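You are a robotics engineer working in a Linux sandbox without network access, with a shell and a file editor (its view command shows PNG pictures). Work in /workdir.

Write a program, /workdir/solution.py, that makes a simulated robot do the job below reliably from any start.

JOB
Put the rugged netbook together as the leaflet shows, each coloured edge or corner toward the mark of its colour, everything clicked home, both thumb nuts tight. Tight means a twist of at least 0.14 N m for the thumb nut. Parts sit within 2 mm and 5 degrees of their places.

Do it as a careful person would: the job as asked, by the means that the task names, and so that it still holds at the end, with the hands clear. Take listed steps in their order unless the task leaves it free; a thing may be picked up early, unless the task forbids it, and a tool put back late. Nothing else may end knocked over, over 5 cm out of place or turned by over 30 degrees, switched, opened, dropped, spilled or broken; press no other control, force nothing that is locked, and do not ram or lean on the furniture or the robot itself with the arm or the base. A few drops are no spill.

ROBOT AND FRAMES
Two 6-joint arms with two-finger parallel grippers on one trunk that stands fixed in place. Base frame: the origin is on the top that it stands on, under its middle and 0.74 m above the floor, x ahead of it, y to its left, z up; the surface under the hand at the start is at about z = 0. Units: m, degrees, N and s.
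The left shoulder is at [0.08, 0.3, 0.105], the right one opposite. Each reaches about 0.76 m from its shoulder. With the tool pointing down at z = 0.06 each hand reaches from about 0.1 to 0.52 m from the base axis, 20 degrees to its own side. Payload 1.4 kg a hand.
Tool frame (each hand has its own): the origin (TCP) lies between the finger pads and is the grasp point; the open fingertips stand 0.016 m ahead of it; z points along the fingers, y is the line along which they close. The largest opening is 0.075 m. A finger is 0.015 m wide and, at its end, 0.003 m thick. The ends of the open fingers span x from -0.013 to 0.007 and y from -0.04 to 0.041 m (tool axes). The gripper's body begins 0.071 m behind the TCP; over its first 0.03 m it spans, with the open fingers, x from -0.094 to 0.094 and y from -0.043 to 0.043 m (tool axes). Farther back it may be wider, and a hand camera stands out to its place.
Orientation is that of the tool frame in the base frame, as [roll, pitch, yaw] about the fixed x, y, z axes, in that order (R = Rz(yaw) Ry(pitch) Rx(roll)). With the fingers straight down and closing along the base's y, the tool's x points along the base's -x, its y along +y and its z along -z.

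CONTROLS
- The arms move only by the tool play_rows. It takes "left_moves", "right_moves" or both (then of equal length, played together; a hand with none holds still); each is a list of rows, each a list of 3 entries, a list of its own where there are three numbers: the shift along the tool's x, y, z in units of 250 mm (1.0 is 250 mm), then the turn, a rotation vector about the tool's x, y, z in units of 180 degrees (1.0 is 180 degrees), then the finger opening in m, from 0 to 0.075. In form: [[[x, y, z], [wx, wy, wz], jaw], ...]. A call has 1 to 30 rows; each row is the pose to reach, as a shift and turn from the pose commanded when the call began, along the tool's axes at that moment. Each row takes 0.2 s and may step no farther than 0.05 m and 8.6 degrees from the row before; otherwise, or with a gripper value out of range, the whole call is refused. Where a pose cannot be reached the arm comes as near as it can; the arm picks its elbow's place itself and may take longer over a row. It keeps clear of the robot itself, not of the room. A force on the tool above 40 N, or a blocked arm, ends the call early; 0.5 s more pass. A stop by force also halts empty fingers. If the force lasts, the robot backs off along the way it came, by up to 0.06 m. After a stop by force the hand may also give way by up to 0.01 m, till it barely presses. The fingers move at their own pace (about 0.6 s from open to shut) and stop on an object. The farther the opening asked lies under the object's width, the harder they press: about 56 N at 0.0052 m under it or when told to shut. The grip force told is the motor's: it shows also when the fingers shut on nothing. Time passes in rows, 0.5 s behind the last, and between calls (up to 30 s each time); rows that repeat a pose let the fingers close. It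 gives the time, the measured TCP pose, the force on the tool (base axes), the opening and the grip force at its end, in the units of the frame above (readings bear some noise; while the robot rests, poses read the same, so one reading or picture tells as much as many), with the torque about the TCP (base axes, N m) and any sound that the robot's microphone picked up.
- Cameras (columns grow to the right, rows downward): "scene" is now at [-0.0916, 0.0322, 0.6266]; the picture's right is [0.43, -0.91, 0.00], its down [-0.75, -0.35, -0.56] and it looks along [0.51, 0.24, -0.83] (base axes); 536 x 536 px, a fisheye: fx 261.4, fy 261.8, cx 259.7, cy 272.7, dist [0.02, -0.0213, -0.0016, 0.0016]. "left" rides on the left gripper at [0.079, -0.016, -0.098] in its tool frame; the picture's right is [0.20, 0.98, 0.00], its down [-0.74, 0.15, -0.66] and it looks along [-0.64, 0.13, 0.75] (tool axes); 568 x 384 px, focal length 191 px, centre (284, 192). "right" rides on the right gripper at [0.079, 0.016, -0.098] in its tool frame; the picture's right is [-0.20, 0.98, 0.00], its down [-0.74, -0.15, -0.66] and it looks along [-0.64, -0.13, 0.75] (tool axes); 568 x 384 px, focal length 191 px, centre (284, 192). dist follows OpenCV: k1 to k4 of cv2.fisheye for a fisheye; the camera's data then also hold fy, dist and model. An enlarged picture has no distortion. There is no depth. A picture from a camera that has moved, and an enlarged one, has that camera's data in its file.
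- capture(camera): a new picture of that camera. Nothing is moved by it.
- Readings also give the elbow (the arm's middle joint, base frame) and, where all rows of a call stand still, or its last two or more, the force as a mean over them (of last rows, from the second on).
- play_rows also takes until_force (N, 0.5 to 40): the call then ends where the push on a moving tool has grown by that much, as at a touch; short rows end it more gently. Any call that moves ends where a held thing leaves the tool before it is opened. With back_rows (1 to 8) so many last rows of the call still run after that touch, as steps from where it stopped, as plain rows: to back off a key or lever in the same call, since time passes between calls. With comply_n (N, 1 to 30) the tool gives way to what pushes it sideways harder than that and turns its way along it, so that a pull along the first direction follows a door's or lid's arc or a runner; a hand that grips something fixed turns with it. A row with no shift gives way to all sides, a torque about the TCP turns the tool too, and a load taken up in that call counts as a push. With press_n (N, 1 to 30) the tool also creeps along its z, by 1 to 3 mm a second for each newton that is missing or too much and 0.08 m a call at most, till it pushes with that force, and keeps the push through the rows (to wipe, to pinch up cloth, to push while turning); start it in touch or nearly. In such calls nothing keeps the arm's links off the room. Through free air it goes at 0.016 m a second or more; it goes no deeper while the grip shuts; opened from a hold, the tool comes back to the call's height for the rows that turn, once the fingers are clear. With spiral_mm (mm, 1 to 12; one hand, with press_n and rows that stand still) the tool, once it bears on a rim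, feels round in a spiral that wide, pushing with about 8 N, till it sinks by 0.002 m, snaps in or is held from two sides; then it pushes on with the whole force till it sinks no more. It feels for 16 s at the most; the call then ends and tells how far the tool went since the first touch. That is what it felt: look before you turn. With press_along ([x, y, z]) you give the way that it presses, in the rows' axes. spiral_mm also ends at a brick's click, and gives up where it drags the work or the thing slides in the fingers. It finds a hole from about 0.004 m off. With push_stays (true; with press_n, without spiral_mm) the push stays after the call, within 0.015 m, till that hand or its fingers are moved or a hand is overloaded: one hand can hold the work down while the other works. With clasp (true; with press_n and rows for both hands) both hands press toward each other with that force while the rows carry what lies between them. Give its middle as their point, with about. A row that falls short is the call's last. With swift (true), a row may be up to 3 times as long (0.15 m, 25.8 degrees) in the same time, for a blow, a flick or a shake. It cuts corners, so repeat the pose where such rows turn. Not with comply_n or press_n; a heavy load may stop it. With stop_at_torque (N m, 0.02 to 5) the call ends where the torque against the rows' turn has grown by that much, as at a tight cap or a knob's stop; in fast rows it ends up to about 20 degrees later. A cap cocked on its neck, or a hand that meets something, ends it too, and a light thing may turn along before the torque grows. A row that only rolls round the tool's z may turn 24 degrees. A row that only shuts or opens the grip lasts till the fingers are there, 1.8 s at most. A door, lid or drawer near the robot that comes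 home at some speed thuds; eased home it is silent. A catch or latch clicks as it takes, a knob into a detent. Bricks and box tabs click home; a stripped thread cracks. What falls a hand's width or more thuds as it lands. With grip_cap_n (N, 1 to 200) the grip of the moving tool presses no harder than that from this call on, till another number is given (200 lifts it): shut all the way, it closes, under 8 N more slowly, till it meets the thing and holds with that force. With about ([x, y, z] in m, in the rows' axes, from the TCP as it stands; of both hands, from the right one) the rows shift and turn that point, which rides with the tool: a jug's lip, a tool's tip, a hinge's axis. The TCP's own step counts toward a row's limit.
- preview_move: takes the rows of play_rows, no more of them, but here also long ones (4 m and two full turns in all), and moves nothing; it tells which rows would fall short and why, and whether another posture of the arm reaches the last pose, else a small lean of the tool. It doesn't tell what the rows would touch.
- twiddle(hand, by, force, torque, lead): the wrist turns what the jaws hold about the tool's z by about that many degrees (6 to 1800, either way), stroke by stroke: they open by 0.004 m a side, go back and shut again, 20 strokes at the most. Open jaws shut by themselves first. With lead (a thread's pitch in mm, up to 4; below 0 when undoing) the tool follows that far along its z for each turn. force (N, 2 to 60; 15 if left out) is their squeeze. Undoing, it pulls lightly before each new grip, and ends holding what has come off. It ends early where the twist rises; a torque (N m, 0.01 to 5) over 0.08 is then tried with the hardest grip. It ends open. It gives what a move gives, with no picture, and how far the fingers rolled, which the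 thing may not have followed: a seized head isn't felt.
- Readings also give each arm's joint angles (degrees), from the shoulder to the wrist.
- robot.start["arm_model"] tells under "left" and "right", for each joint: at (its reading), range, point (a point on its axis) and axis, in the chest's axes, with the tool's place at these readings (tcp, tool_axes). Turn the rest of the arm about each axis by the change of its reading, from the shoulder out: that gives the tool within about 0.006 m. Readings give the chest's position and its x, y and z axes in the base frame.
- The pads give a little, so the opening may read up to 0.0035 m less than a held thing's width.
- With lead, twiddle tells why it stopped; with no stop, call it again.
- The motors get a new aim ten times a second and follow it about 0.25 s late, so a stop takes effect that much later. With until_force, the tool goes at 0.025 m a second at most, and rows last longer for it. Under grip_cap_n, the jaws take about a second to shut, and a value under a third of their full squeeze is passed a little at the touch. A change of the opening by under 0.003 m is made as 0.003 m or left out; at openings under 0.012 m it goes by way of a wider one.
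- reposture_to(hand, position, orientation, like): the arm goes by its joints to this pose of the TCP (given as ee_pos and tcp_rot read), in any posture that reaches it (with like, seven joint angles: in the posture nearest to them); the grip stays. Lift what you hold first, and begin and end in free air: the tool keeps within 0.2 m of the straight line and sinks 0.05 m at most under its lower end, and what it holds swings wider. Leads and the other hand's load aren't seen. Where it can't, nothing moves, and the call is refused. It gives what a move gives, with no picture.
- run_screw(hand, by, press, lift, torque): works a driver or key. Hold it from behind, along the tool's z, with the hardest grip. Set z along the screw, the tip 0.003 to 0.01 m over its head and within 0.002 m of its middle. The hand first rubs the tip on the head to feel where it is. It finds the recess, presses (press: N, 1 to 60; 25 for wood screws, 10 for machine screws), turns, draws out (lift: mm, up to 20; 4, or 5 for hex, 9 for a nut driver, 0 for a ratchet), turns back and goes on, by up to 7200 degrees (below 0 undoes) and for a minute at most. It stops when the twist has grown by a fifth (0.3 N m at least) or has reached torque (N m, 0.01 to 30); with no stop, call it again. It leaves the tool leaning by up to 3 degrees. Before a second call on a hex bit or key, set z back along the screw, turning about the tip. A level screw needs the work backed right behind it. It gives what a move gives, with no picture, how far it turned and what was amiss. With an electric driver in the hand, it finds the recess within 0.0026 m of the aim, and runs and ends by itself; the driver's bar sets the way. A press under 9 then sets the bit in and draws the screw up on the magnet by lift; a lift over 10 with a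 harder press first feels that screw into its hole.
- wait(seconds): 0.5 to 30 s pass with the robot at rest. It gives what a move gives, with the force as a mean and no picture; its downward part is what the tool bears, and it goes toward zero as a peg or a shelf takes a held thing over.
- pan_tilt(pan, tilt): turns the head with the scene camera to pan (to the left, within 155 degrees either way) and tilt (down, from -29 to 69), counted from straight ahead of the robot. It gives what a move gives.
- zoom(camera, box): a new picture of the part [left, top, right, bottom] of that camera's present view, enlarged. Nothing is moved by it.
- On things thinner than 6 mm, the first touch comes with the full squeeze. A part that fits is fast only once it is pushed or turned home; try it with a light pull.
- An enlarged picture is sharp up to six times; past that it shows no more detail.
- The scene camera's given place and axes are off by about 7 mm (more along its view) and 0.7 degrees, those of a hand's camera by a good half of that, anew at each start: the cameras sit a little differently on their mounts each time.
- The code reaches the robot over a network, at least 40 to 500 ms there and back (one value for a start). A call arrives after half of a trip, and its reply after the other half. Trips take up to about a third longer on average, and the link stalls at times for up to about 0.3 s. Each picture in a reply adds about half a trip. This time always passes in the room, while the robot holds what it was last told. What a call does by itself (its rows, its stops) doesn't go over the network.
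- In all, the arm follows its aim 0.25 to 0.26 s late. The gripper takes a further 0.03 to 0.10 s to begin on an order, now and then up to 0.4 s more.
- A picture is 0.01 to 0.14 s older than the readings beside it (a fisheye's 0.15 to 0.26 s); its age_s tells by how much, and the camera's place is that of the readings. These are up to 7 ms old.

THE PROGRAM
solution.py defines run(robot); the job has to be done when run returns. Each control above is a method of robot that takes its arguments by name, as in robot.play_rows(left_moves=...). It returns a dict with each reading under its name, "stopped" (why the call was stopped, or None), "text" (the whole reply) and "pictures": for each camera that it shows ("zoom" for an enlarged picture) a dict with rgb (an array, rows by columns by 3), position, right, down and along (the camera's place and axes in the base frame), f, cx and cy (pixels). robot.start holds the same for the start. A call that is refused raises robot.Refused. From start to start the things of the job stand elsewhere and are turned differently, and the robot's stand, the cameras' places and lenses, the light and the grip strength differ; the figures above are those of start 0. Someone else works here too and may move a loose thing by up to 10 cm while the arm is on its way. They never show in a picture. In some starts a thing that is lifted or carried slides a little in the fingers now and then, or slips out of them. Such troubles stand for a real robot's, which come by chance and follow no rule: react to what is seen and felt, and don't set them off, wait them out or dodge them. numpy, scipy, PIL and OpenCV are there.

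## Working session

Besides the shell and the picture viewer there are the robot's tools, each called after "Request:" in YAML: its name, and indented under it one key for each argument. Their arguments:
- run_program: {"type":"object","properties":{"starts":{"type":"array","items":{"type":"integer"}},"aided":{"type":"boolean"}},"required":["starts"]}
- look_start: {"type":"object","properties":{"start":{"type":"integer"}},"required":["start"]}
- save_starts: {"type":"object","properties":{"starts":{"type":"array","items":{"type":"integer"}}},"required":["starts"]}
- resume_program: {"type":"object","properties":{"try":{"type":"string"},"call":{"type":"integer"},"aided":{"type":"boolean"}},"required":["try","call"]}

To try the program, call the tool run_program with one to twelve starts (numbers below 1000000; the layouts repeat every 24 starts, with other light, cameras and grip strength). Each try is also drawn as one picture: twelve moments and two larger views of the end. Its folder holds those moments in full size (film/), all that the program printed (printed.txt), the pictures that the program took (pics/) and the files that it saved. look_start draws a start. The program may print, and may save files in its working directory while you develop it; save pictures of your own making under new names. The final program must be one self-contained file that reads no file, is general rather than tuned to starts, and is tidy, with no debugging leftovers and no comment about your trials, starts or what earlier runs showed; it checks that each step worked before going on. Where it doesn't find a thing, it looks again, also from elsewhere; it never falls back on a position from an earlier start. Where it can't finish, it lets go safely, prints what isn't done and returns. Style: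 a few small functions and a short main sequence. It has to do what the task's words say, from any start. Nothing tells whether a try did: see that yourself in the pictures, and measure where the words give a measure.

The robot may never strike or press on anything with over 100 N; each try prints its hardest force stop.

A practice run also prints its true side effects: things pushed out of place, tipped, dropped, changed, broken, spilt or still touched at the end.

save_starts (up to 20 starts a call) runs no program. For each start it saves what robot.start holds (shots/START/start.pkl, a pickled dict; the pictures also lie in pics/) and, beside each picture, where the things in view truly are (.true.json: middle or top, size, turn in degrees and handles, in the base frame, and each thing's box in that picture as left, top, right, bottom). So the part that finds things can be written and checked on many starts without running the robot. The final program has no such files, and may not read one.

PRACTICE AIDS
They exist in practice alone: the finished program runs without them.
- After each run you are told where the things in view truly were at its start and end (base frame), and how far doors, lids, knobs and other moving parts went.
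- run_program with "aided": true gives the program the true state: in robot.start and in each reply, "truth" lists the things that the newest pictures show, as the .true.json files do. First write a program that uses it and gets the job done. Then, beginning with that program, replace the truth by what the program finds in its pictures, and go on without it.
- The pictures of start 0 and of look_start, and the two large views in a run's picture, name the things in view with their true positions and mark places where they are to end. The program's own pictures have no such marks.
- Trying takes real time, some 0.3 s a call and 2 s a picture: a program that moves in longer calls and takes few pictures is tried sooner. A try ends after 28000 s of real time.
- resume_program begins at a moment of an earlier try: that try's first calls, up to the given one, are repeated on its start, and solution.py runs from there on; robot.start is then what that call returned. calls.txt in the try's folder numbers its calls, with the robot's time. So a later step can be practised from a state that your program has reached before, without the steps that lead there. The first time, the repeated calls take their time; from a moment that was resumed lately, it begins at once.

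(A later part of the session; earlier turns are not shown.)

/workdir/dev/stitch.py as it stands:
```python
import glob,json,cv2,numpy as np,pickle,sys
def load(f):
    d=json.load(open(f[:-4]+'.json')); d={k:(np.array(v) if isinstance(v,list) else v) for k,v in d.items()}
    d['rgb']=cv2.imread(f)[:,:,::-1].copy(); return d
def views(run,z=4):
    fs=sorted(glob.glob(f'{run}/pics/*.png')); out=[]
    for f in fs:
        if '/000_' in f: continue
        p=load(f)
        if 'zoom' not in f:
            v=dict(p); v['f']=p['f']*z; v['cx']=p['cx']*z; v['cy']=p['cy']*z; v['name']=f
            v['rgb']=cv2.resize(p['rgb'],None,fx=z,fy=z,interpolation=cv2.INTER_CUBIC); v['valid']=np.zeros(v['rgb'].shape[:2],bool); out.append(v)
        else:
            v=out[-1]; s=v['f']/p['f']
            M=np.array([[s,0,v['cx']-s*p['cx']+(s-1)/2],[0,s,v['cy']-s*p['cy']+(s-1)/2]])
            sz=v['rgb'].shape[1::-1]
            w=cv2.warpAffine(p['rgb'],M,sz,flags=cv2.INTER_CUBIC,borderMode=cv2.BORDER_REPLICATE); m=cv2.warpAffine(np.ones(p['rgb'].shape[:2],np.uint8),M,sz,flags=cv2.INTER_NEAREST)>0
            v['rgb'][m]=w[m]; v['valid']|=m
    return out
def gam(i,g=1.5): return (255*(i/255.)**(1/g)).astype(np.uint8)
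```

```bash
cd /workdir; ls -la . dev runs
```

```text
.:
total 40
drwxr-xr-x  8 agent agent 4096 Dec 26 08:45 .
drwxr-xr-x 22 root  root  4096 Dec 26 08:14 ..
drwxr-xr-x  3 agent agent 4096 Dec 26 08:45 dev
drwxr-xr-x  2 agent agent 4096 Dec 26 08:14 pics
drwxr-xr-x  9 agent agent 4096 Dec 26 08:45 runs
drwxr-xr-x 22 agent agent 4096 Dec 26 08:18 shots
-rw-r--r--  1 agent agent 1279 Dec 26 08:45 solution.py
drwxr-xr-x  3 agent agent 4096 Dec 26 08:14 start0
drwxr-xr-x  2 agent agent 4096 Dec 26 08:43 tmp

dev:
total 88
drwxr-xr-x 3 agent agent  4096 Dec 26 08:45 .
drwxr-xr-x 8 agent agent  4096 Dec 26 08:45 ..
drwxr-xr-x 2 agent agent  4096 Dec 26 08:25 __pycache__
-rw-r--r-- 1 agent agent  2456 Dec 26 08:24 bot0.py
-rw-r--r-- 1 agent agent  2035 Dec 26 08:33 fit_chassis.py
-rw-r--r-- 1 agent agent  1560 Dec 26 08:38 fit_chassis2.py
-rw-r--r-- 1 agent agent  2361 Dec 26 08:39 fit_chassis3.py
-rw-r--r-- 1 agent agent  1751 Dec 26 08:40 fit_chassis4.py
-rw-r--r-- 1 agent agent  3075 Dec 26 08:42 fit_parts.py
-rw-r--r-- 1 agent agent  4190 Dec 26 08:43 fit_parts2.py
-rw-r--r-- 1 agent agent  1666 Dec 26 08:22 kin.py
-rw-r--r-- 1 agent agent  1052 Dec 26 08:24 mont.py
-rw-r--r-- 1 agent agent  2815 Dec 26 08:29 sfm.py
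-rw-r--r-- 1 agent agent  5034 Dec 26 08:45 shapes.py
-rw-r--r-- 1 agent agent  1117 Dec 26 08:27 stitch.py
-rw-r--r-- 1 agent agent  3626 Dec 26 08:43 tools.py
-rw-r--r-- 1 agent agent 15255 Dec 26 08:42 vis.py

runs:
total 36
drwxr-xr-x 9 agent agent 4096 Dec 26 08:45 .
drwxr-xr-x 8 agent agent 4096 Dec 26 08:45 ..
drwxr-xr-x 4 agent agent 4096 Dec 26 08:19 002_start0
drwxr-xr-x 4 agent agent 4096 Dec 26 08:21 003_start0
drwxr-xr-x 4 agent agent 4096 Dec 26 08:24 004_start0
drwxr-xr-x 4 agent agent 4096 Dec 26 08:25 005_start0
drwxr-xr-x 4 agent agent 4096 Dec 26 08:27 006_start0
drwxr-xr-x 4 agent agent 4096 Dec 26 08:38 007_start0
drwxr-xr-x 4 agent agent 4096 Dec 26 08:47 008_start0
```

```bash
cd /workdir; cat dev/vis.py; cat dev/shapes.py
```

```text
import cv2
import numpy as np
from scipy.spatial.transform import Rotation

MM = 0.001
UP = np.array([0.0, 0.0, 1.0])


# ---------------------------------------------------------------- poses (4 x 4 matrices)

def turn(vector):
    return cv2.Rodrigues(np.asarray(vector, float))[0]


def turn_of(matrix):
    return Rotation.from_matrix(matrix[:3, :3]).as_rotvec()


def pose(place=(0, 0, 0), rotation=np.eye(3)):
    result = np.eye(4)
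    result[:3, :3], result[:3, 3] = rotation, place
    return result


def flat(x=0.0, y=0.0, z=0.0, yaw=0.0):
    return pose((x, y, z), turn(UP * np.radians(yaw)))


def inv(p):
    return pose(-p[:3, :3].T @ p[:3, 3], p[:3, :3].T)


def apply(p, points):
    return np.asarray(points) @ p[:3, :3].T + p[:3, 3]


def nudge(p, step):
    """The pose moved by a shift and a turn along its own axes."""
    return p @ pose(step[:3], turn(step[3:]))


def between(a, b):
    """The step that nudges pose a to pose b."""
    d = inv(a) @ b
    return np.r_[d[:3, 3], turn_of(d)]


def yaw_of(p):
    return np.degrees(np.arctan2(p[1, 0], p[0, 0]))


def unit(v):
    return v / (np.linalg.norm(v, axis=-1, keepdims=True) + 1e-12)


def spread(mm, degrees):
    """Standard deviations of a pose along and about its own axes."""
    return np.r_[np.broadcast_to(mm, 3) * MM, np.radians(np.broadcast_to(degrees, 3))]


# ---------------------------------------------------------------- shapes made of upright prisms (given in mm)

def prism(corners, low, high, colour, traced=True):
    return np.array(corners, float) * MM, low * MM, high * MM, np.array(colour, float), traced


def box(x, y, width, depth, low, high, colour, traced=True, yaw=0.0):
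    corners = np.array([[-1, -1], [1, -1], [1, 1], [-1, 1]]) * [width / 2, depth / 2]
    return prism(corners @ flat(yaw=yaw)[:2, :2].T + [x, y], low, high, colour, traced)


def disc(x, y, width, low, high, colour, traced=True, depth=None):
    angles = np.arange(20) * np.pi / 10
    radii = np.array([width, depth or width]) / 2 * 1.008
    return prism(np.c_[np.cos(angles), np.sin(angles)] * radii + [x, y], low, high, colour, traced)


class Shape:
    """Convex prisms, kept as bounding planes and as points along their edges."""

    def __init__(self, prisms, spacing=1.5 * MM):
        self.prisms = prisms
        planes, colours, edges, self.first = [], [], [], []
        for index, (corners, low, high, colour, traced) in enumerate(prisms):
            start = np.c_[corners, np.zeros(len(corners))]
            along = np.roll(start, -1, 0) - start
            out = np.cross(unit(along), UP)
            self.first.append(len(planes))
            planes += [[0, 0, 1, high], [0, 0, -1, -low], *np.c_[out, (out * start).sum(1)]]
            colours += [colour] + [0.6 * colour] * (len(start) + 1)
            for i in range(len(start) if traced else 0):
                lines = [(start[i] + UP * high, along[i], UP, out[i], 0)]
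                if high - low > 0.6 * MM:
                    lines += [(start[i] + UP * low, along[i], -UP, out[i], 0),
                              (start[i] + UP * low, UP * (high - low), out[i - 1], out[i], len(start) > 8)]
                for origin, run, one, other, smooth in lines:
                    count = max(1, int(np.linalg.norm(run) / spacing))
                    for share in (np.arange(count) + 1) / (count + 1):
                        edges.append([*(origin + share * run), *unit(run), *one, *other, smooth, index])
        self.planes, self.colours = np.array(planes, np.float32), np.array(colours)
        self.owner = np.searchsorted(self.first, np.arange(len(planes)), 'right') - 1
        self.edges = np.array(edges).reshape(-1, 14)
        self.corners = np.array([[*c, z] for p in prisms for c in p[0] for z in p[1:3]])

    def cast(self, eye, rays):
        """How far each ray runs to the shape, and the colour that it meets."""
        facing = rays.astype(np.float32) @ self.planes[:, :3].T
        facing[facing == 0] = 1e-9
        reach = (self.planes[:, 3] - self.planes[:, :3] @ eye.astype(np.float32)) / facing
        entries = np.where(facing < 0, reach, -np.inf)
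        enter = np.maximum.reduceat(entries, self.first, axis=1)
        leave = np.minimum.reduceat(np.where(facing > 0, reach, np.inf), self.first, axis=1)
        enter[(enter > leave) | (enter < 0)] = np.inf
        nearest = enter.argmin(1)
        face = np.where(self.owner == nearest[:, None], entries, -np.inf).argmax(1)
        return enter.min(1), self.colours[face]


# ---------------------------------------------------------------- fitting a shape to pictures

class View:
    """One picture without distortion. Points are given in the camera's frame."""

    def __init__(self, picture):
        self.f, self.centre = picture['f'], np.array([picture['cx'], picture['cy']]) - 0.5
        self.rgb = cv2.GaussianBlur(picture['rgb'].astype(np.float32), (0, 0), 0.6)
        self.size = np.array(self.rgb.shape[1::-1])
        axes = np.array([picture['right'], picture['down'], picture['along']]).T
        self.told = pose(picture['position'], Rotation.from_matrix(axes).as_matrix())

    def pixels(self, points):
        return self.f * points[..., :2] / np.maximum(points[..., 2:], 1e-3) + self.centre

    def rays(self, pixels):
        return np.c_[(pixels - self.centre) / self.f, np.ones(len(pixels))]

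    def holds(self, pixels, margin=2):
        return ((pixels > margin) & (pixels < self.size - 1 - margin)).all(-1)

    def colours(self, pixels):
        grid = pixels.reshape(len(pixels), -1, 2).astype(np.float32)
        found = cv2.remap(self.rgb, grid, None, cv2.INTER_LINEAR, borderMode=cv2.BORDER_REPLICATE)
        return found.reshape(*pixels.shape[:-1], 3)


def trace(scene, rays, backdrop):
    """Depth and colour along camera rays; scene lists (shape, pose in the camera's frame)."""
    depth, colour = np.full(len(rays), np.inf), np.tile(np.array(backdrop, float), (len(rays), 1))
    for shape, place in scene:
        reach, met = shape.cast(inv(place)[:3, 3], rays @ place[:3, :3])
        nearer = reach < depth
        depth[nearer], colour[nearer] = reach[nearer], met[nearer]
    return depth, colour


def expected_edges(view, shape, place, others, backdrop, most=700):
    """The edge points that the view should show: their indices, normals and changes of colour."""
    edges = shape.edges
    sight = inv(place)[:3, 3] - edges[:, :3]
    one, other = (sight * edges[:, 6:9]).sum(1) > 0, (sight * edges[:, 9:12]).sum(1) > 0
    points = apply(place, edges[:, :3])
    pixels = view.pixels(points)
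    index = np.flatnonzero(np.where(edges[:, 12] > 0, one != other, one | other) & view.holds(pixels, 4))
    index = np.random.default_rng(0).permutation(index)[:3 * most]
    points, pixels = points[index], pixels[index]
    ahead = view.pixels(points + 1e-4 * edges[index, 3:6] @ place[:3, :3].T)
    normals = unit(ahead - pixels)[:, ::-1] * [1, -1]
    rays = view.rays(np.r_[pixels, pixels + 1.2 * normals, pixels - 1.2 * normals])
    depth, colour = trace([(shape, place), *others], rays, backdrop)
    depth, colour = depth.reshape(3, -1), colour.reshape(3, -1, 3)
    change = colour[1] - colour[2]
    known = ~np.isnan(change[:, 0])
    shown = (depth[0] > points[:, 2] - 0.4 * MM) & (depth[1:].min(0) > points[:, 2] - 6 * MM)
    keep = np.flatnonzero(shown & (~known | (np.linalg.norm(change, axis=1) > 14)))[:most]
    return index[keep], normals[keep], change[keep]


def edge_strength(view, pixels, normals, change, reach):
    """How well the picture shows each expected edge, at half-pixel steps along its normal."""
    steps = np.arange(-2 * reach - 2, 2 * reach + 3) / 2
    line = pixels[:, None] + steps[:, None] * normals[:, None]
    side = (normals[:, ::-1] * [1.2, -1.2])[:, None]
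    profile = view.colours(line - side) + view.colours(line) + view.colours(line + side)
    slope = (profile[:, 4:] - profile[:, :-4]) / 3
    size = np.linalg.norm(slope, axis=2)
    agree = np.maximum((slope * unit(np.nan_to_num(change))[:, None]).sum(2), 0)
    return steps[2:-2], np.where(np.isnan(change[:, :1]), size, agree ** 2 / (size + 1e-6))


def edge_candidates(view, pixels, normals, change, reach, count=3):
    """Offsets along the normals of the clearest edges, and a weight for each."""
    steps, strength = edge_strength(view, pixels, normals, change, reach)
    before, here, after = strength[:, :-2], strength[:, 1:-1], strength[:, 2:]
    peaks = np.where((here >= before) & (here > after) & (here > 4), here, 0)
    offsets = steps[1:-1] + 0.25 * (before - after) / np.minimum(before - 2 * here + after, -1e-6)
    best = np.argsort(-peaks, 1)[:, :count]
    peaks, offsets = np.take_along_axis(peaks, best, 1), np.take_along_axis(offsets, best, 1)
    weights = peaks / (peaks + 15) * peaks / (peaks[:, :1] + 1e-6)
    return np.where(peaks > 0, offsets, 0), weights


def edge_slopes(view, place, points, normals):
    """How each edge point moves along its normal, in pixels, when the pose is nudged."""
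    seen = apply(place, points)
    slope = np.c_[normals, -(normals * seen[:, :2]).sum(1) / seen[:, 2]] * view.f / seen[:, 2:]
    slope = slope @ place[:3, :3]
    return np.c_[slope, np.cross(points, slope)]


def fit(views, shape, guess, doubt, others=(), backdrop=(np.nan,) * 3, reaches=(4, 2, 1), start=None):
    """Fits the shape's pose in the camera's frame to its edges in the views.

    doubt gives the standard deviations of the guess, reaches how far to look in each round (mm).
    Returns the pose, the share of the expected edges that were found and the pose's covariance.
    """
    place, prior = guess if start is None else start, np.diag(doubt ** -2.0)
    share, information = 0.0, prior
    for reach in reaches:
        found = []
        for view in views:
            index, normals, change = expected_edges(view, shape, place, others, backdrop)
            if len(index) < 5:
                continue
            points = shape.edges[index, :3]
            seen = apply(place, points)
            span = max(2, int(round(reach * MM * view.f / np.median(seen[:, 2]))))
            offsets, weights = edge_candidates(view, view.pixels(seen), normals, change, span)
            found.append((edge_slopes(view, place, points, normals), offsets, weights, np.full(len(index), span)))
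        if not found:
            return place, 0.0, np.diag(doubt ** 2)
        slopes, offsets, weights, spans = map(np.concatenate, zip(*found))
        step, back = np.zeros(6), between(place, guess)
        for width in np.geomspace(0.6, 0.15, 8):
            misses = offsets - (slopes @ step)[:, None]
            scale = np.maximum(width * spans, 0.8)[:, None]
            belief = weights / (1 + (misses / scale) ** 2) ** 2
            pick = belief.argmax(1)[:, None]
            weight = np.take_along_axis(belief, pick, 1)[:, 0] / (4 * scale[:, 0] ** 2)
            information = prior + (slopes.T * weight) @ slopes
            target = np.take_along_axis(offsets, pick, 1)[:, 0]
            step = np.linalg.solve(information, prior @ back + slopes.T @ (weight * target))
        place = nudge(place, step)
        share = np.mean(((np.abs(misses) < 1.3) & (weights > 0.1)).any(1))
    return place, share, np.linalg.inv(information)


# ---------------------------------------------------------------- searching for a shape on the bench

BLUE, PINK = (68, 95, 122), (160, 115, 121)


def tones(rgb):
    """Two measures of hue and one of brightness, all zero for the blue bench mat."""
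    red, green, blue = np.moveaxis(np.log((np.asarray(rgb, np.float32) + 8) / (np.array(BLUE, np.float32) + 8)), -1, 0)
    return np.stack([red - green, blue - green, 0.1 * (red + 2 * green + blue)], -1)


def contrast(rgb, valid):
    """How each pixel differs from the mat that it lies on, be it the blue or the pink one."""
    found = tones(rgb)
    blue = valid & (np.linalg.norm(found[..., :2], axis=-1) < 0.16)
    pink = valid & (np.linalg.norm((found - tones(PINK))[..., :2], axis=-1) < 0.13)
    if blue.sum() > 0.3 * pink.sum() and blue.any():
        found -= np.median(found[blue], 0)
    elif pink.any():
        found -= np.median(found[pink], 0) - tones(PINK)
    found *= 1 - np.exp(-(np.linalg.norm((found - tones(PINK))[..., :2], axis=-1, keepdims=True) / 0.14) ** 4)
    return found * valid[..., None]


def plane_grid(place, half, step, height):
    """A grid of points at the given height over a pose; rows run along its y, columns along its x."""
    count = np.ceil(np.broadcast_to(half, 2) / step).astype(int)
    x, y = np.meshgrid(np.arange(-count[0], count[0] + 1) * step, np.arange(-count[1], count[1] + 1) * step)
    return apply(place, np.stack([x, y, np.full(x.shape, height)], -1))


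def rectify(views, grid, others=()):
    """The contrast that the views show at the grid's points, and where they show it."""
    rgb, valid = np.zeros(grid.shape, np.float32), np.zeros(grid.shape[:2], bool)
    found = rgb.copy()
    for view in views:
        pixels = view.pixels(grid)
        shown = view.holds(pixels) & (grid[..., 2] > 0.01)
        if others:
            sparse = grid[::3, ::3]
            clear = trace(others, sparse.reshape(-1, 3), BLUE)[0].reshape(sparse.shape[:2]) > 1
            shown &= cv2.resize(cv2.erode(clear.astype(np.uint8), None), shown.shape[::-1]) > 0
        found[shown], valid = contrast(view.colours(pixels), shown)[shown], valid | shown
    return found, valid


def likeness(found, valid, shape, place, grid, margin):
    """For each shift over the rectified picture: how much it looks like the shape does from the camera."""
    depth, colour = trace([(shape, place)], grid.reshape(-1, 3), BLUE)
    body = np.isfinite(depth).reshape(grid.shape[:2]).astype(np.uint8)
    mask = cv2.dilate(body, cv2.getStructuringElement(cv2.MORPH_ELLIPSE, (2 * margin + 1,) * 2)).astype(np.float32)
    wanted = cv2.GaussianBlur(tones(colour).reshape(grid.shape), (0, 0), 0.7) * mask[..., None]
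    power = (wanted ** 2).sum(2)
    seen = cv2.matchTemplate(valid.astype(np.float32), power, cv2.TM_CCORR)
    energy = cv2.matchTemplate((found ** 2).sum(2), mask, cv2.TM_CCORR)
    agreement = cv2.matchTemplate(found, wanted, cv2.TM_CCORR)
    return 2 * agreement / (energy + seen + 0.25 * (power.sum() - seen) + 1e-6)


def search(views, shape, guess, radius, yaws, others=()):
    """The best of the shape's poses that lie level with the guess, within radius of it: (likeness, pose)."""
    extent = np.linalg.norm(shape.corners[:, :2], axis=1).max()
    step, top = max(extent / 40, 0.5 * MM, radius / 120), shape.corners[:, 2].max()
    margin = int(round(3 * MM / step)) + 1
    grid = plane_grid(guess, extent + 0.7 * top + margin * step, step, top)
    found, valid = rectify(views, plane_grid(guess, (len(grid) // 2 + int(radius / step) - 0.1) * step, step, top), others)
    best = -1.0, guess
    for yaw in yaws:
        scores = likeness(found, valid, shape, guess @ flat(yaw=yaw), grid, margin)
        row, column = np.unravel_index(scores.argmax(), scores.shape)
        if scores[row, column] > best[0]:
            best = scores[row, column], guess @ flat((column - len(scores) // 2) * step, (row - len(scores) // 2) * step, 0, yaw)
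    return best
from vis import *


# ---------------------------------------------------------------- the netbook and its parts
# The netbook's frame lies on the middle of the mainboard, with y toward the battery bay. Each part's frame lies
# under its middle (the heat sink's under its plate), turned as the part sits in the netbook.

BOARD, GREEN, DARK, BLACK, GREY = (25, 85, 45), (40, 90, 55), (40, 40, 42), (15, 15, 15), (76, 77, 81)
WHITE, CREAM, STEEL, COPPER, TAN = (190, 190, 188), (160, 157, 145), (130, 130, 130), (150, 85, 40), (160, 135, 85)
YELLOW, ORANGE, RED, NAVY, PURPLE = (175, 145, 35), (195, 95, 25), (160, 30, 35), (35, 62, 115), (62, 40, 95)
RIM, FLOOR = 15.1, -21.1
STUDS = [(36.8, 70.05), (36.8, -70.05)]
PEGS = [(-140, -68), (-140, 120), (140, -68), (140, 120)]


def slab(x0, x1, y0, y1, low, high, colour, traced=True):
    return box((x0 + x1) / 2, (y0 + y1) / 2, x1 - x0, y1 - y0, low, high, colour, traced)


def holes(places, width, top, colour=BLACK):
    return [disc(x, y, width, top, top + 0.05, colour) for x, y in places]


NETBOOK = Shape([
    slab(-130, 130, -82, 82, FLOOR, 0, BOARD, False), slab(-105.8, 105.8, 85.1, 135.6, FLOOR, -3.1, GREY),
    slab(-152.7, -124.9, -84.2, 135.6, FLOOR, RIM, GREY), slab(124.9, 152.7, -84.2, 135.6, FLOOR, RIM, GREY),
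    slab(-124.9, 124.9, -84.2, -79.4, FLOOR, RIM, GREY), slab(-124.9, 124.9, 79.3, 85.1, FLOOR, RIM, GREY),
    slab(-124.9, -105.8, 85.1, 135.6, FLOOR, RIM, GREY), slab(105.8, 124.9, 85.1, 135.6, FLOOR, RIM, GREY),
    slab(128.8, 149.4, -4.7, 56.9, RIM, RIM + 0.15, WHITE), slab(47.9, 80.8, 80.3, 85.6, RIM, RIM + 0.3, ORANGE),
    box(-16.42, 46.5, 33.6, 33.6, 0, 2, TAN), prism([[-46.15, 64.7], [-34.5, 76.3], [-46.15, 76.3]], 0, 0.2, WHITE),
    box(81.8, 51.66, 34.9, 5.1, 0, 0.55, ORANGE), box(107.9, 67, 6.1, 10.2, 0, 0.55, RED),
    disc(33.74, 39.37, 16.3, 0, 2.5, DARK),
    box(-4.14, 11.95, 57.3, 4.1, 0, 2, YELLOW), box(-4.14, -1.45, 61.3, 22.7, 0, 1.95, DARK),
    box(-4.14, -33.08, 57.3, 4.1, 0, 2, YELLOW), box(-4.14, -46.47, 61.3, 22.7, 0, 1.95, DARK),
    box(-81.9, -14.27, 20.4, 4.1, 0, 2, YELLOW), box(-81.9, -27.1, 24.4, 21.6, 0, 1.95, DARK),
    *[box(x, y, side, side, 0, 0.9, DARK)
      for x, y, side in [(-97.1, 66.95, 10.1), (61.3, 62.9, 9.1), (-51.2, -23, 8.1), (42.9, -14.85, 12.2)]],
    *[disc(x, y, 12.3, 0, 15.4, GREY) for x, y in STUDS], *[disc(x, y, 5.1, 15.4, 25.6, (160,) * 3) for x, y in STUDS],
    *[disc(x, y, 7, RIM, 18.8, (55,) * 3) for x, y in PEGS]], 2 * MM)

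SHAPES = {
    'fan': Shape([box(0, 0, 50, 50, 0, 10.9, DARK), disc(0, 0, 18.2, 10.9, 11.2, STEEL),
                  *holes([(21.3, 21.3), (-21.3, -21.3)], 4.3, 10.9)], MM),
    'processor': Shape([box(0, 0, 35, 35, 0, 1.8, GREEN), box(0, 0, 24, 24, 1.8, 3, STEEL),
                        prism([[-17.1, 7.3], [-7.3, 17.1], [-17.1, 17.1]], 1.8, 1.95, WHITE)], MM),
    'heat sink': Shape([box(0, 0, 62, 41, 0, 3, COPPER), *holes([(24.5, 14.3), (-24.5, -14.3)], 4, 3),
                        slab(-5, 15, -3.8, 3.8, 3, 6, COPPER, False), slab(-104.1, -24, 8.5, 16.1, 3, 6, COPPER),
                        slab(-104.1, -96.5, -3.7, 8.5, 3, 6, COPPER), slab(-104.5, -91.3, -51, -3.7, -2.6, 7.9, COPPER)]),
    'clip': Shape([box(0, 0, 66, 9, 0, 2, STEEL), *holes([(28.37, 0), (-28.37, 0)], 4.2, 2, PINK)], MM),
    'coin cell': Shape([disc(0, 0, 20, 0, 3.2, STEEL)], MM),
    'wireless card': Shape([box(0, 0, 30, 26.9, 0, 1.3, PURPLE), slab(-13.1, 13.1, 9.1, 13.4, 1.3, 1.45, YELLOW),
                            box(0, -2, 24, 18, 1.3, 3.2, STEEL), box(0, -2, 20.1, 13.1, 3.2, 3.3, WHITE)], MM),
    'memory': Shape([box(0, 0, 68, 29.9, 0, 1.4, NAVY), slab(-31.3, 31.3, 11.05, 14.85, 1.4, 1.55, YELLOW),
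                     *[box(x, -1.7, 11.1, 14.1, 1.4, 2.8, DARK) for x in (-22.2, -8.05, 8.05, 22.2)],
                     box(-15.1, -1.7, 24.3, 10.3, 2.8, 2.9, WHITE)], MM),
    'speaker': Shape([box(0, 0, 56, 15.8, 0, 12, DARK), disc(0, 0, 29, 12, 12.2, STEEL, depth=11.2),
                      *holes([(24.3, 0), (-24.3, 0)], 4.1, 12)], MM),
    'inlet': Shape([box(0, 0, 13.8, 16, 0, 12, CREAM), slab(2.75, 6.85, -7.3, 7.3, 12, 12.1, RED)], 0.7 * MM),
    'disk': Shape([box(0, 0, 54, 78.3, 0, 8.8, STEEL), box(0, -8, 44.2, 40, 8.8, 8.9, WHITE),
                   slab(-20, 20, 36.2, 39.2, 8.8, 9.1, ORANGE)]),
    'cover': Shape([box(0, 0, 250, 164, 0, 2, GREY), box(0, 0, 129, 11, 2, 12, GREY),
                    slab(-77.3, -21.2, -58.4, -33.7, 2, 2.1, WHITE), *holes(STUDS, 7, 2, BLUE),
                    *[box(-79.7, 27 + 5 * k, 40, 2.2, 2, 2.1, BLACK) for k in range(-3, 4)]], 2 * MM),
    'nut': Shape([disc(0, 0, 19.9, 0, 9, BLUE, False), disc(0, 0, 19.9, 9, 9.1, STEEL),
                  *holes([(0, 0)], 5.65, 9.1, (40, 55, 70))], MM),
    'battery': Shape([box(0, 0, 206, 47.4, 0, 20, DARK), slab(-81, -20.7, -12.8, -4.9, 20, 20.1, WHITE),
                      slab(47.5, 80.9, -24, -21.2, 1, 20.3, ORANGE)], 2 * MM),
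    'foot': Shape([disc(0, 0, 18, 0, 11.5, ORANGE), disc(0, 0, 15, 11.5, 13, ORANGE)], MM),
}
```

```bash
cd /workdir; cat dev/kin.py; cat dev/bot0.py; cat solution.py; cat dev/tools.py; cat dev/mont.py
```

```text
import numpy as np
from scipy.spatial.transform import Rotation as Rot
def rotv(v): return Rot.from_rotvec(v).as_matrix()
def rz(d): return rotv([0,0,np.radians(d)])
def ry(d): return rotv([0,np.radians(d),0])
def rx(d): return rotv([np.radians(d),0,0])
def down(yaw=0,tilt=0):
    return rz(yaw)@ry(-tilt)@np.diag([-1.,1,-1])
class Kin:
    def __init__(s,start,h):
        m=start['arm_model'][h]; k=[0,1,3,4,5,6]
        s.at=np.radians(np.array(m['at'])[k]); s.rng=np.radians(np.array(m['range'])[k])
        s.pt=np.array(m['point'])[k]+start['chest position']; ax=np.array(m['axis'])[k]; s.ax=ax/np.linalg.norm(ax,axis=1)[:,None]
        s.tcp=np.array(m['tcp'])+start['chest position']; s.R=Rot.from_matrix(np.array(m['tool_axes']).T).as_matrix()
    def fk(s,q):
        R=np.eye(3); t=np.zeros(3); P=[];A=[]
        Rs=Rot.from_rotvec(s.ax*(q-s.at)[:,None]).as_matrix()
        for i in range(6):
            P.append(R@s.pt[i]+t);A.append(R@s.ax[i])
            t=t+R@(s.pt[i]-Rs[i]@s.pt[i]); R=R@Rs[i]
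        p=R@s.tcp+t; P=np.array(P);A=np.array(A)
        return p,R@s.R,np.vstack([np.cross(A,p-P).T,A.T]),P
    def ik(s,p,R,q=None,margin=2):
        if q is None:
            q=s.at.copy(); q[0]=np.arctan2(p[1]-s.pt[0,1],p[0]-s.pt[0,0])*s.ax[0,2]
        m=np.radians(margin)
        for it in range(40):
            p1,R1,J,_=s.fk(q)
            e=np.r_[p-p1,0.2*Rot.from_matrix(R@R1.T).as_rotvec()]; J=J*np.r_[1,1,1,.2,.2,.2][:,None]
            if np.linalg.norm(e)<1e-4: return q
            dq=np.linalg.solve(J.T@J+1e-4*np.eye(6),J.T@e); dq*=min(1,0.5/np.abs(dq).max())
            q=np.clip(q+dq,s.rng[:,0]+m,s.rng[:,1]-m)
        return None
import numpy as np, time, pickle
from kin import *
def pose(r,h):
    return np.array(r[h+'_ee_pos']), Rot.from_euler('xyz',r[h+'_tcp_rot'],degrees=True).as_matrix()
def logv(R): return Rot.from_matrix(R).as_rotvec()
class Arm:
    def __init__(s,robot,h):
        s.robot=robot; s.h=h; s.k=Kin(robot.start,h); s.r=robot.start
        s.cp,s.cR=pose(s.r,h); s.jaw=s.r[h+'_width']
    def q(s): return np.radians(np.array(s.r[s.h+'_joint angles'])[[0,1,3,4,5,6]])
    def pose(s): return pose(s.r,s.h)
    def play(s,poses,jaw=None,**kw):
        if jaw is not None: s.jaw=jaw
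        for i in range(0,len(poses),30):
            ch=poses[i:i+30]
            rows=[[list(s.cR.T@(p-s.cp)/.25),list(logv(s.cR.T@R)/np.pi),float(s.jaw)] for p,R in ch]
            s.r=s.robot.play_rows(**{s.h+'_moves':rows},**kw)
            s.cp,s.cR=ch[-1]
            if s.r['stopped']:
                print('STOP',s.r['stopped']); s.cp,s.cR=s.pose(); break
        return s.r
    def line(s,p,R=None,step=0.03,**kw):
        R=s.cR if R is None else R; p=np.array(p,float)
        w=logv(s.cR.T@R); n=int(max(1,np.ceil(np.linalg.norm(p-s.cp)/step),np.ceil(np.degrees(np.linalg.norm(w))/7)))
        return s.play([(s.cp+(p-s.cp)*k/n,s.cR@rotv(w*k/n)) for k in range(1,n+1)],**kw)
    def joint(s,p,R,**kw):
        p=np.array(p,float)
        q0=s.k.ik(s.cp,s.cR,s.q(),margin=0); q1=s.k.ik(p,R)
        if q1 is None: print('NO IK',s.h,p); return None
        if q0 is None: q0=s.q()
        n=1
        while True:
            P=[s.k.fk(q0+(q1-q0)*k/n)[:2] for k in range(n+1)]; P[0]=(s.cp,s.cR); P[-1]=(p,R)
            if all(np.linalg.norm(a[0]-b[0])<.04 and np.linalg.norm(logv(a[1].T@b[1]))<np.radians(8) for a,b in zip(P,P[1:])): break
            n+=1
        r=s.play(P[1:],**kw); s.rep(); return r
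    def rep(s,tag=''):
        p,R=s.pose()
        print(tag,s.h,'t',s.r['t'],'err',np.round((p-s.cp)*1000,1),np.round(np.degrees(logv(R@s.cR.T)),1),'F',s.r[s.h+'_ft_force'],'w',s.r[s.h+'_width'],np.round(np.degrees(s.q()),1))
def camR(p): return np.array([p['right'],p['down'],p['along']])
def proj(p,X):
    c=(np.atleast_2d(X)-p['position'])@camR(p).T
    return np.c_[p['f']*c[:,0]/c[:,2]+p['cx'],p['f']*c[:,1]/c[:,2]+p['cy']]
def zoom_at(robot,h,base,X,z=6):
    u,v=proj(base,X)[0]; w,hh=568/z/2,384/z/2
    u=np.clip(u,w,568-w); v=np.clip(v,hh,384-hh)
    return robot.zoom(camera=h,box=[float(u-w),float(v-hh),float(u+w),float(v+hh)])['pictures']['zoom']
import sys; sys.path.insert(0,'/workdir/dev')
from bot0 import *
LOG=[]
def note(A,tag,pic=True):
    p=A.robot.capture(camera=A.h)['pictures'][A.h] if pic else None
    LOG.append(dict(tag=tag,h=A.h,cp=A.cp,cR=A.cR,r={k:v for k,v in A.r.items() if k!='pictures'},pic=p))
def run(robot):
    L=Arm(robot,'left'); R=Arm(robot,'right')
    # fingers
    for A in (L,R):
        for jaw in (0.075,0.05,0.025,0.0):
            A.play([(A.cp,A.cR)]*4,jaw=jaw); note(A,'finger')
            LOG[-1]['zoom']=robot.zoom(camera=A.h,box=[190,130,380,258])['pictures']['zoom']
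        A.jaw=0.075
    L.joint([0.32,0.15,0.10],down(0,0))
    q0=L.k.ik(L.cp,L.cR); amp=np.radians([1.6,1.6,1.6,4,4,6])
    for s in list(np.linspace(0,1,5))+list(np.linspace(1,-1,17))[1:]+list(np.linspace(-1,1,17))[1:]:
        L.play([L.k.fk(q0+s*amp*[1,1,1,-1,1,1]-[0,0,0,.03,0,0])[:2]]); note(L,'cycle')
    for k in range(3):
        L.r=robot.wait(seconds=3); note(L,'rest',False)
    L.joint([0.3,0.07,0.11],down(0,0))
    for yaw in (0,60):
        L.joint([0.3,0.07,0.11],down(yaw,0))
        R.joint([0.3,-0.07,0.21],down(90,35)); note(R,'other'); LOG[-1]['L']=L.pose()
        LOG[-1]['zoom']=zoom_at(robot,'right',LOG[-1]['pic'],L.pose()[0]+[0,0,0.02],2.5)
    pickle.dump(LOG,open('log.pkl','wb'))
import sys; sys.path.insert(0,'/workdir/dev')
from vis import *
import pickle, json, glob
from stitch import load, gam
def draw(view,scene,backdrop=(np.nan,)*3,s=2,others=(),rot=True):
    im=cv2.resize(gam(np.clip(view.rgb,0,255)),None,fx=s,fy=s,interpolation=cv2.INTER_CUBIC)[:,:,::-1].copy()
    for k,(sh,pl) in enumerate(scene):
        idx,n,ch=expected_edges(view,sh,pl,[x for j,x in enumerate(scene) if j!=k]+list(others),backdrop,3000)
        px=(view.pixels(apply(pl,sh.edges[idx,:3]))+.5)*s-.5
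        for p in px: cv2.circle(im,tuple(int(v) for v in np.round(p*16)),12,[(255,0,255),(0,255,255),(255,255,0)][k%3],-1,cv2.LINE_AA,4)
    return im[::-1,::-1].copy() if rot else im
def fit_params(build,p0,data,reaches=(2,1,.6,.5),backdrop=(np.nan,)*3,sig=3.,free_pose=None,spacing=1.0137*MM,quiet=False):
    """build(p)->prisms; data: list of [views, place, others, guess]; joint fit of parameters (mm) and, optionally, poses"""
    names=list(p0); p=dict(p0); n=len(names); N=n+(6*len(data) if free_pose is not None else 0)
    for reach in reaches:
        sh=Shape(build(p),spacing); dP=[]
        for k in names:
            for eps in (1e-4,-1e-4):
                s2=Shape(build({**p,k:p[k]+eps}),spacing)
                if len(s2.edges)==len(sh.edges) and np.abs(s2.edges[:,:3]-sh.edges[:,:3]).max()<1e-5: break
            else: raise Exception(k)
            dP.append((s2.edges[:,:3]-sh.edges[:,:3])/eps)
        dP=np.array(dP); J=[];O=[];W=[];S=[]
        for di,(views,place,others,_) in enumerate(data):
            for v in views:
                idx,nr,ch=expected_edges(v,sh,place,others,backdrop,2500)
                if len(idx)<2: continue
                pts=sh.edges[idx,:3]; seen=apply(place,pts); span=max(2,int(round(reach*MM*v.f/np.median(seen[:,2]))))
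                o,w=edge_candidates(v,v.pixels(seen),nr,ch,span); sl=edge_slopes(v,place,pts,nr)
                j=np.zeros((len(idx),N)); j[:,:n]=np.einsum('kij,ij->ik',dP[:,idx],sl[:,:3])
                if free_pose is not None: j[:,n+6*di:n+6*di+6]=sl
                J.append(j);O.append(o);W.append(w);S.append(np.full(len(idx),span))
        J,O,W,S=map(np.concatenate,(J,O,W,S))
        sg=np.array([sig.get(k,3.) if isinstance(sig,dict) else sig for k in names])
        prior=np.diag(np.r_[sg**-2.,np.tile(free_pose**-2.,len(data)) if free_pose is not None else []])
        back=np.r_[[p0[k]-p[k] for k in names],np.concatenate([between(d[1],d[3]) for d in data]) if free_pose is not None else []]
        step=np.zeros(N)
        for width in np.geomspace(.6,.15,8):
            m=O-(J@step)[:,None]; sc=np.maximum(width*S,.8)[:,None]; b=W/(1+(m/sc)**2)**2; pk=b.argmax(1)[:,None]
            w=np.take_along_axis(b,pk,1)[:,0]/(4*sc[:,0]**2); H=prior+(J.T*w)@J
            step=np.linalg.solve(H,prior@back+J.T@(w*np.take_along_axis(O,pk,1)[:,0]))
        for i,k in enumerate(names): p[k]+=step[i]
        if free_pose is not None:
            for di,d in enumerate(data): d[1]=nudge(d[1],step[n+6*di:n+6*di+6])
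    sd=np.sqrt(np.diag(np.linalg.inv(H)))
    if not quiet: print(' '.join(f'{k}={p[k]:.2f}'+('' if sd[i]<.15 else f'(±{sd[i]:.1f})') for i,k in enumerate(names)),'| share %.2f n %d'%(np.mean(((np.abs(m)<1.3)&(W>.1)).any(1)),len(W)))
    return p
def groups(run):
    """pictures of a run, grouped by camera pose"""
    out=[]
    for f in sorted(glob.glob(f'{run}/pics/*.png')):
        if '/000_' in f or 'scene' in f: continue
        p=load(f); v=View(p); v.name=f
        if 'zoom' in f and out and np.abs(out[-1][0].told-v.told).max()<2e-3: out[-1].append(v)
        else: out.append([v])
    return out
import sys,glob
from PIL import Image, ImageDraw
def mont(fs,out,cols=3,rot=False,gain=1.0,scale=1):
    ims=[Image.open(f).convert('RGB') for f in fs]
    if scale!=1: ims=[i.resize((int(i.width*scale),int(i.height*scale)),Image.LANCZOS) for i in ims]
    w=max(i.width for i in ims);h=max(i.height for i in ims)
    rows=(len(ims)+cols-1)//cols
    M=Image.new('RGB',(w*cols,h*rows))
    for k,(i,f) in enumerate(zip(ims,fs)):
        if rot: i=i.rotate(180)
        if gain!=1: i=i.point(lambda v:min(255,int(255*(v/255)**(1/gain))))
        ImageDraw.Draw(i).text((2,2),f.split('/')[-1],fill=(255,255,0))
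        M.paste(i,(w*(k%cols),h*(k//cols)))
    M.save(out)
if __name__=='__main__':
    import argparse
    a=argparse.ArgumentParser(); a.add_argument('fs',nargs='+'); a.add_argument('-o',default='/workdir/tmp/m0.png'); a.add_argument('-c',type=int,default=3); a.add_argument('-r',action='store_true'); a.add_argument('-g',type=float,default=1); a.add_argument('-s',type=float,default=1)
    a=a.parse_args(); mont(a.fs,a.o,a.c,a.r,a.g,a.s)
```

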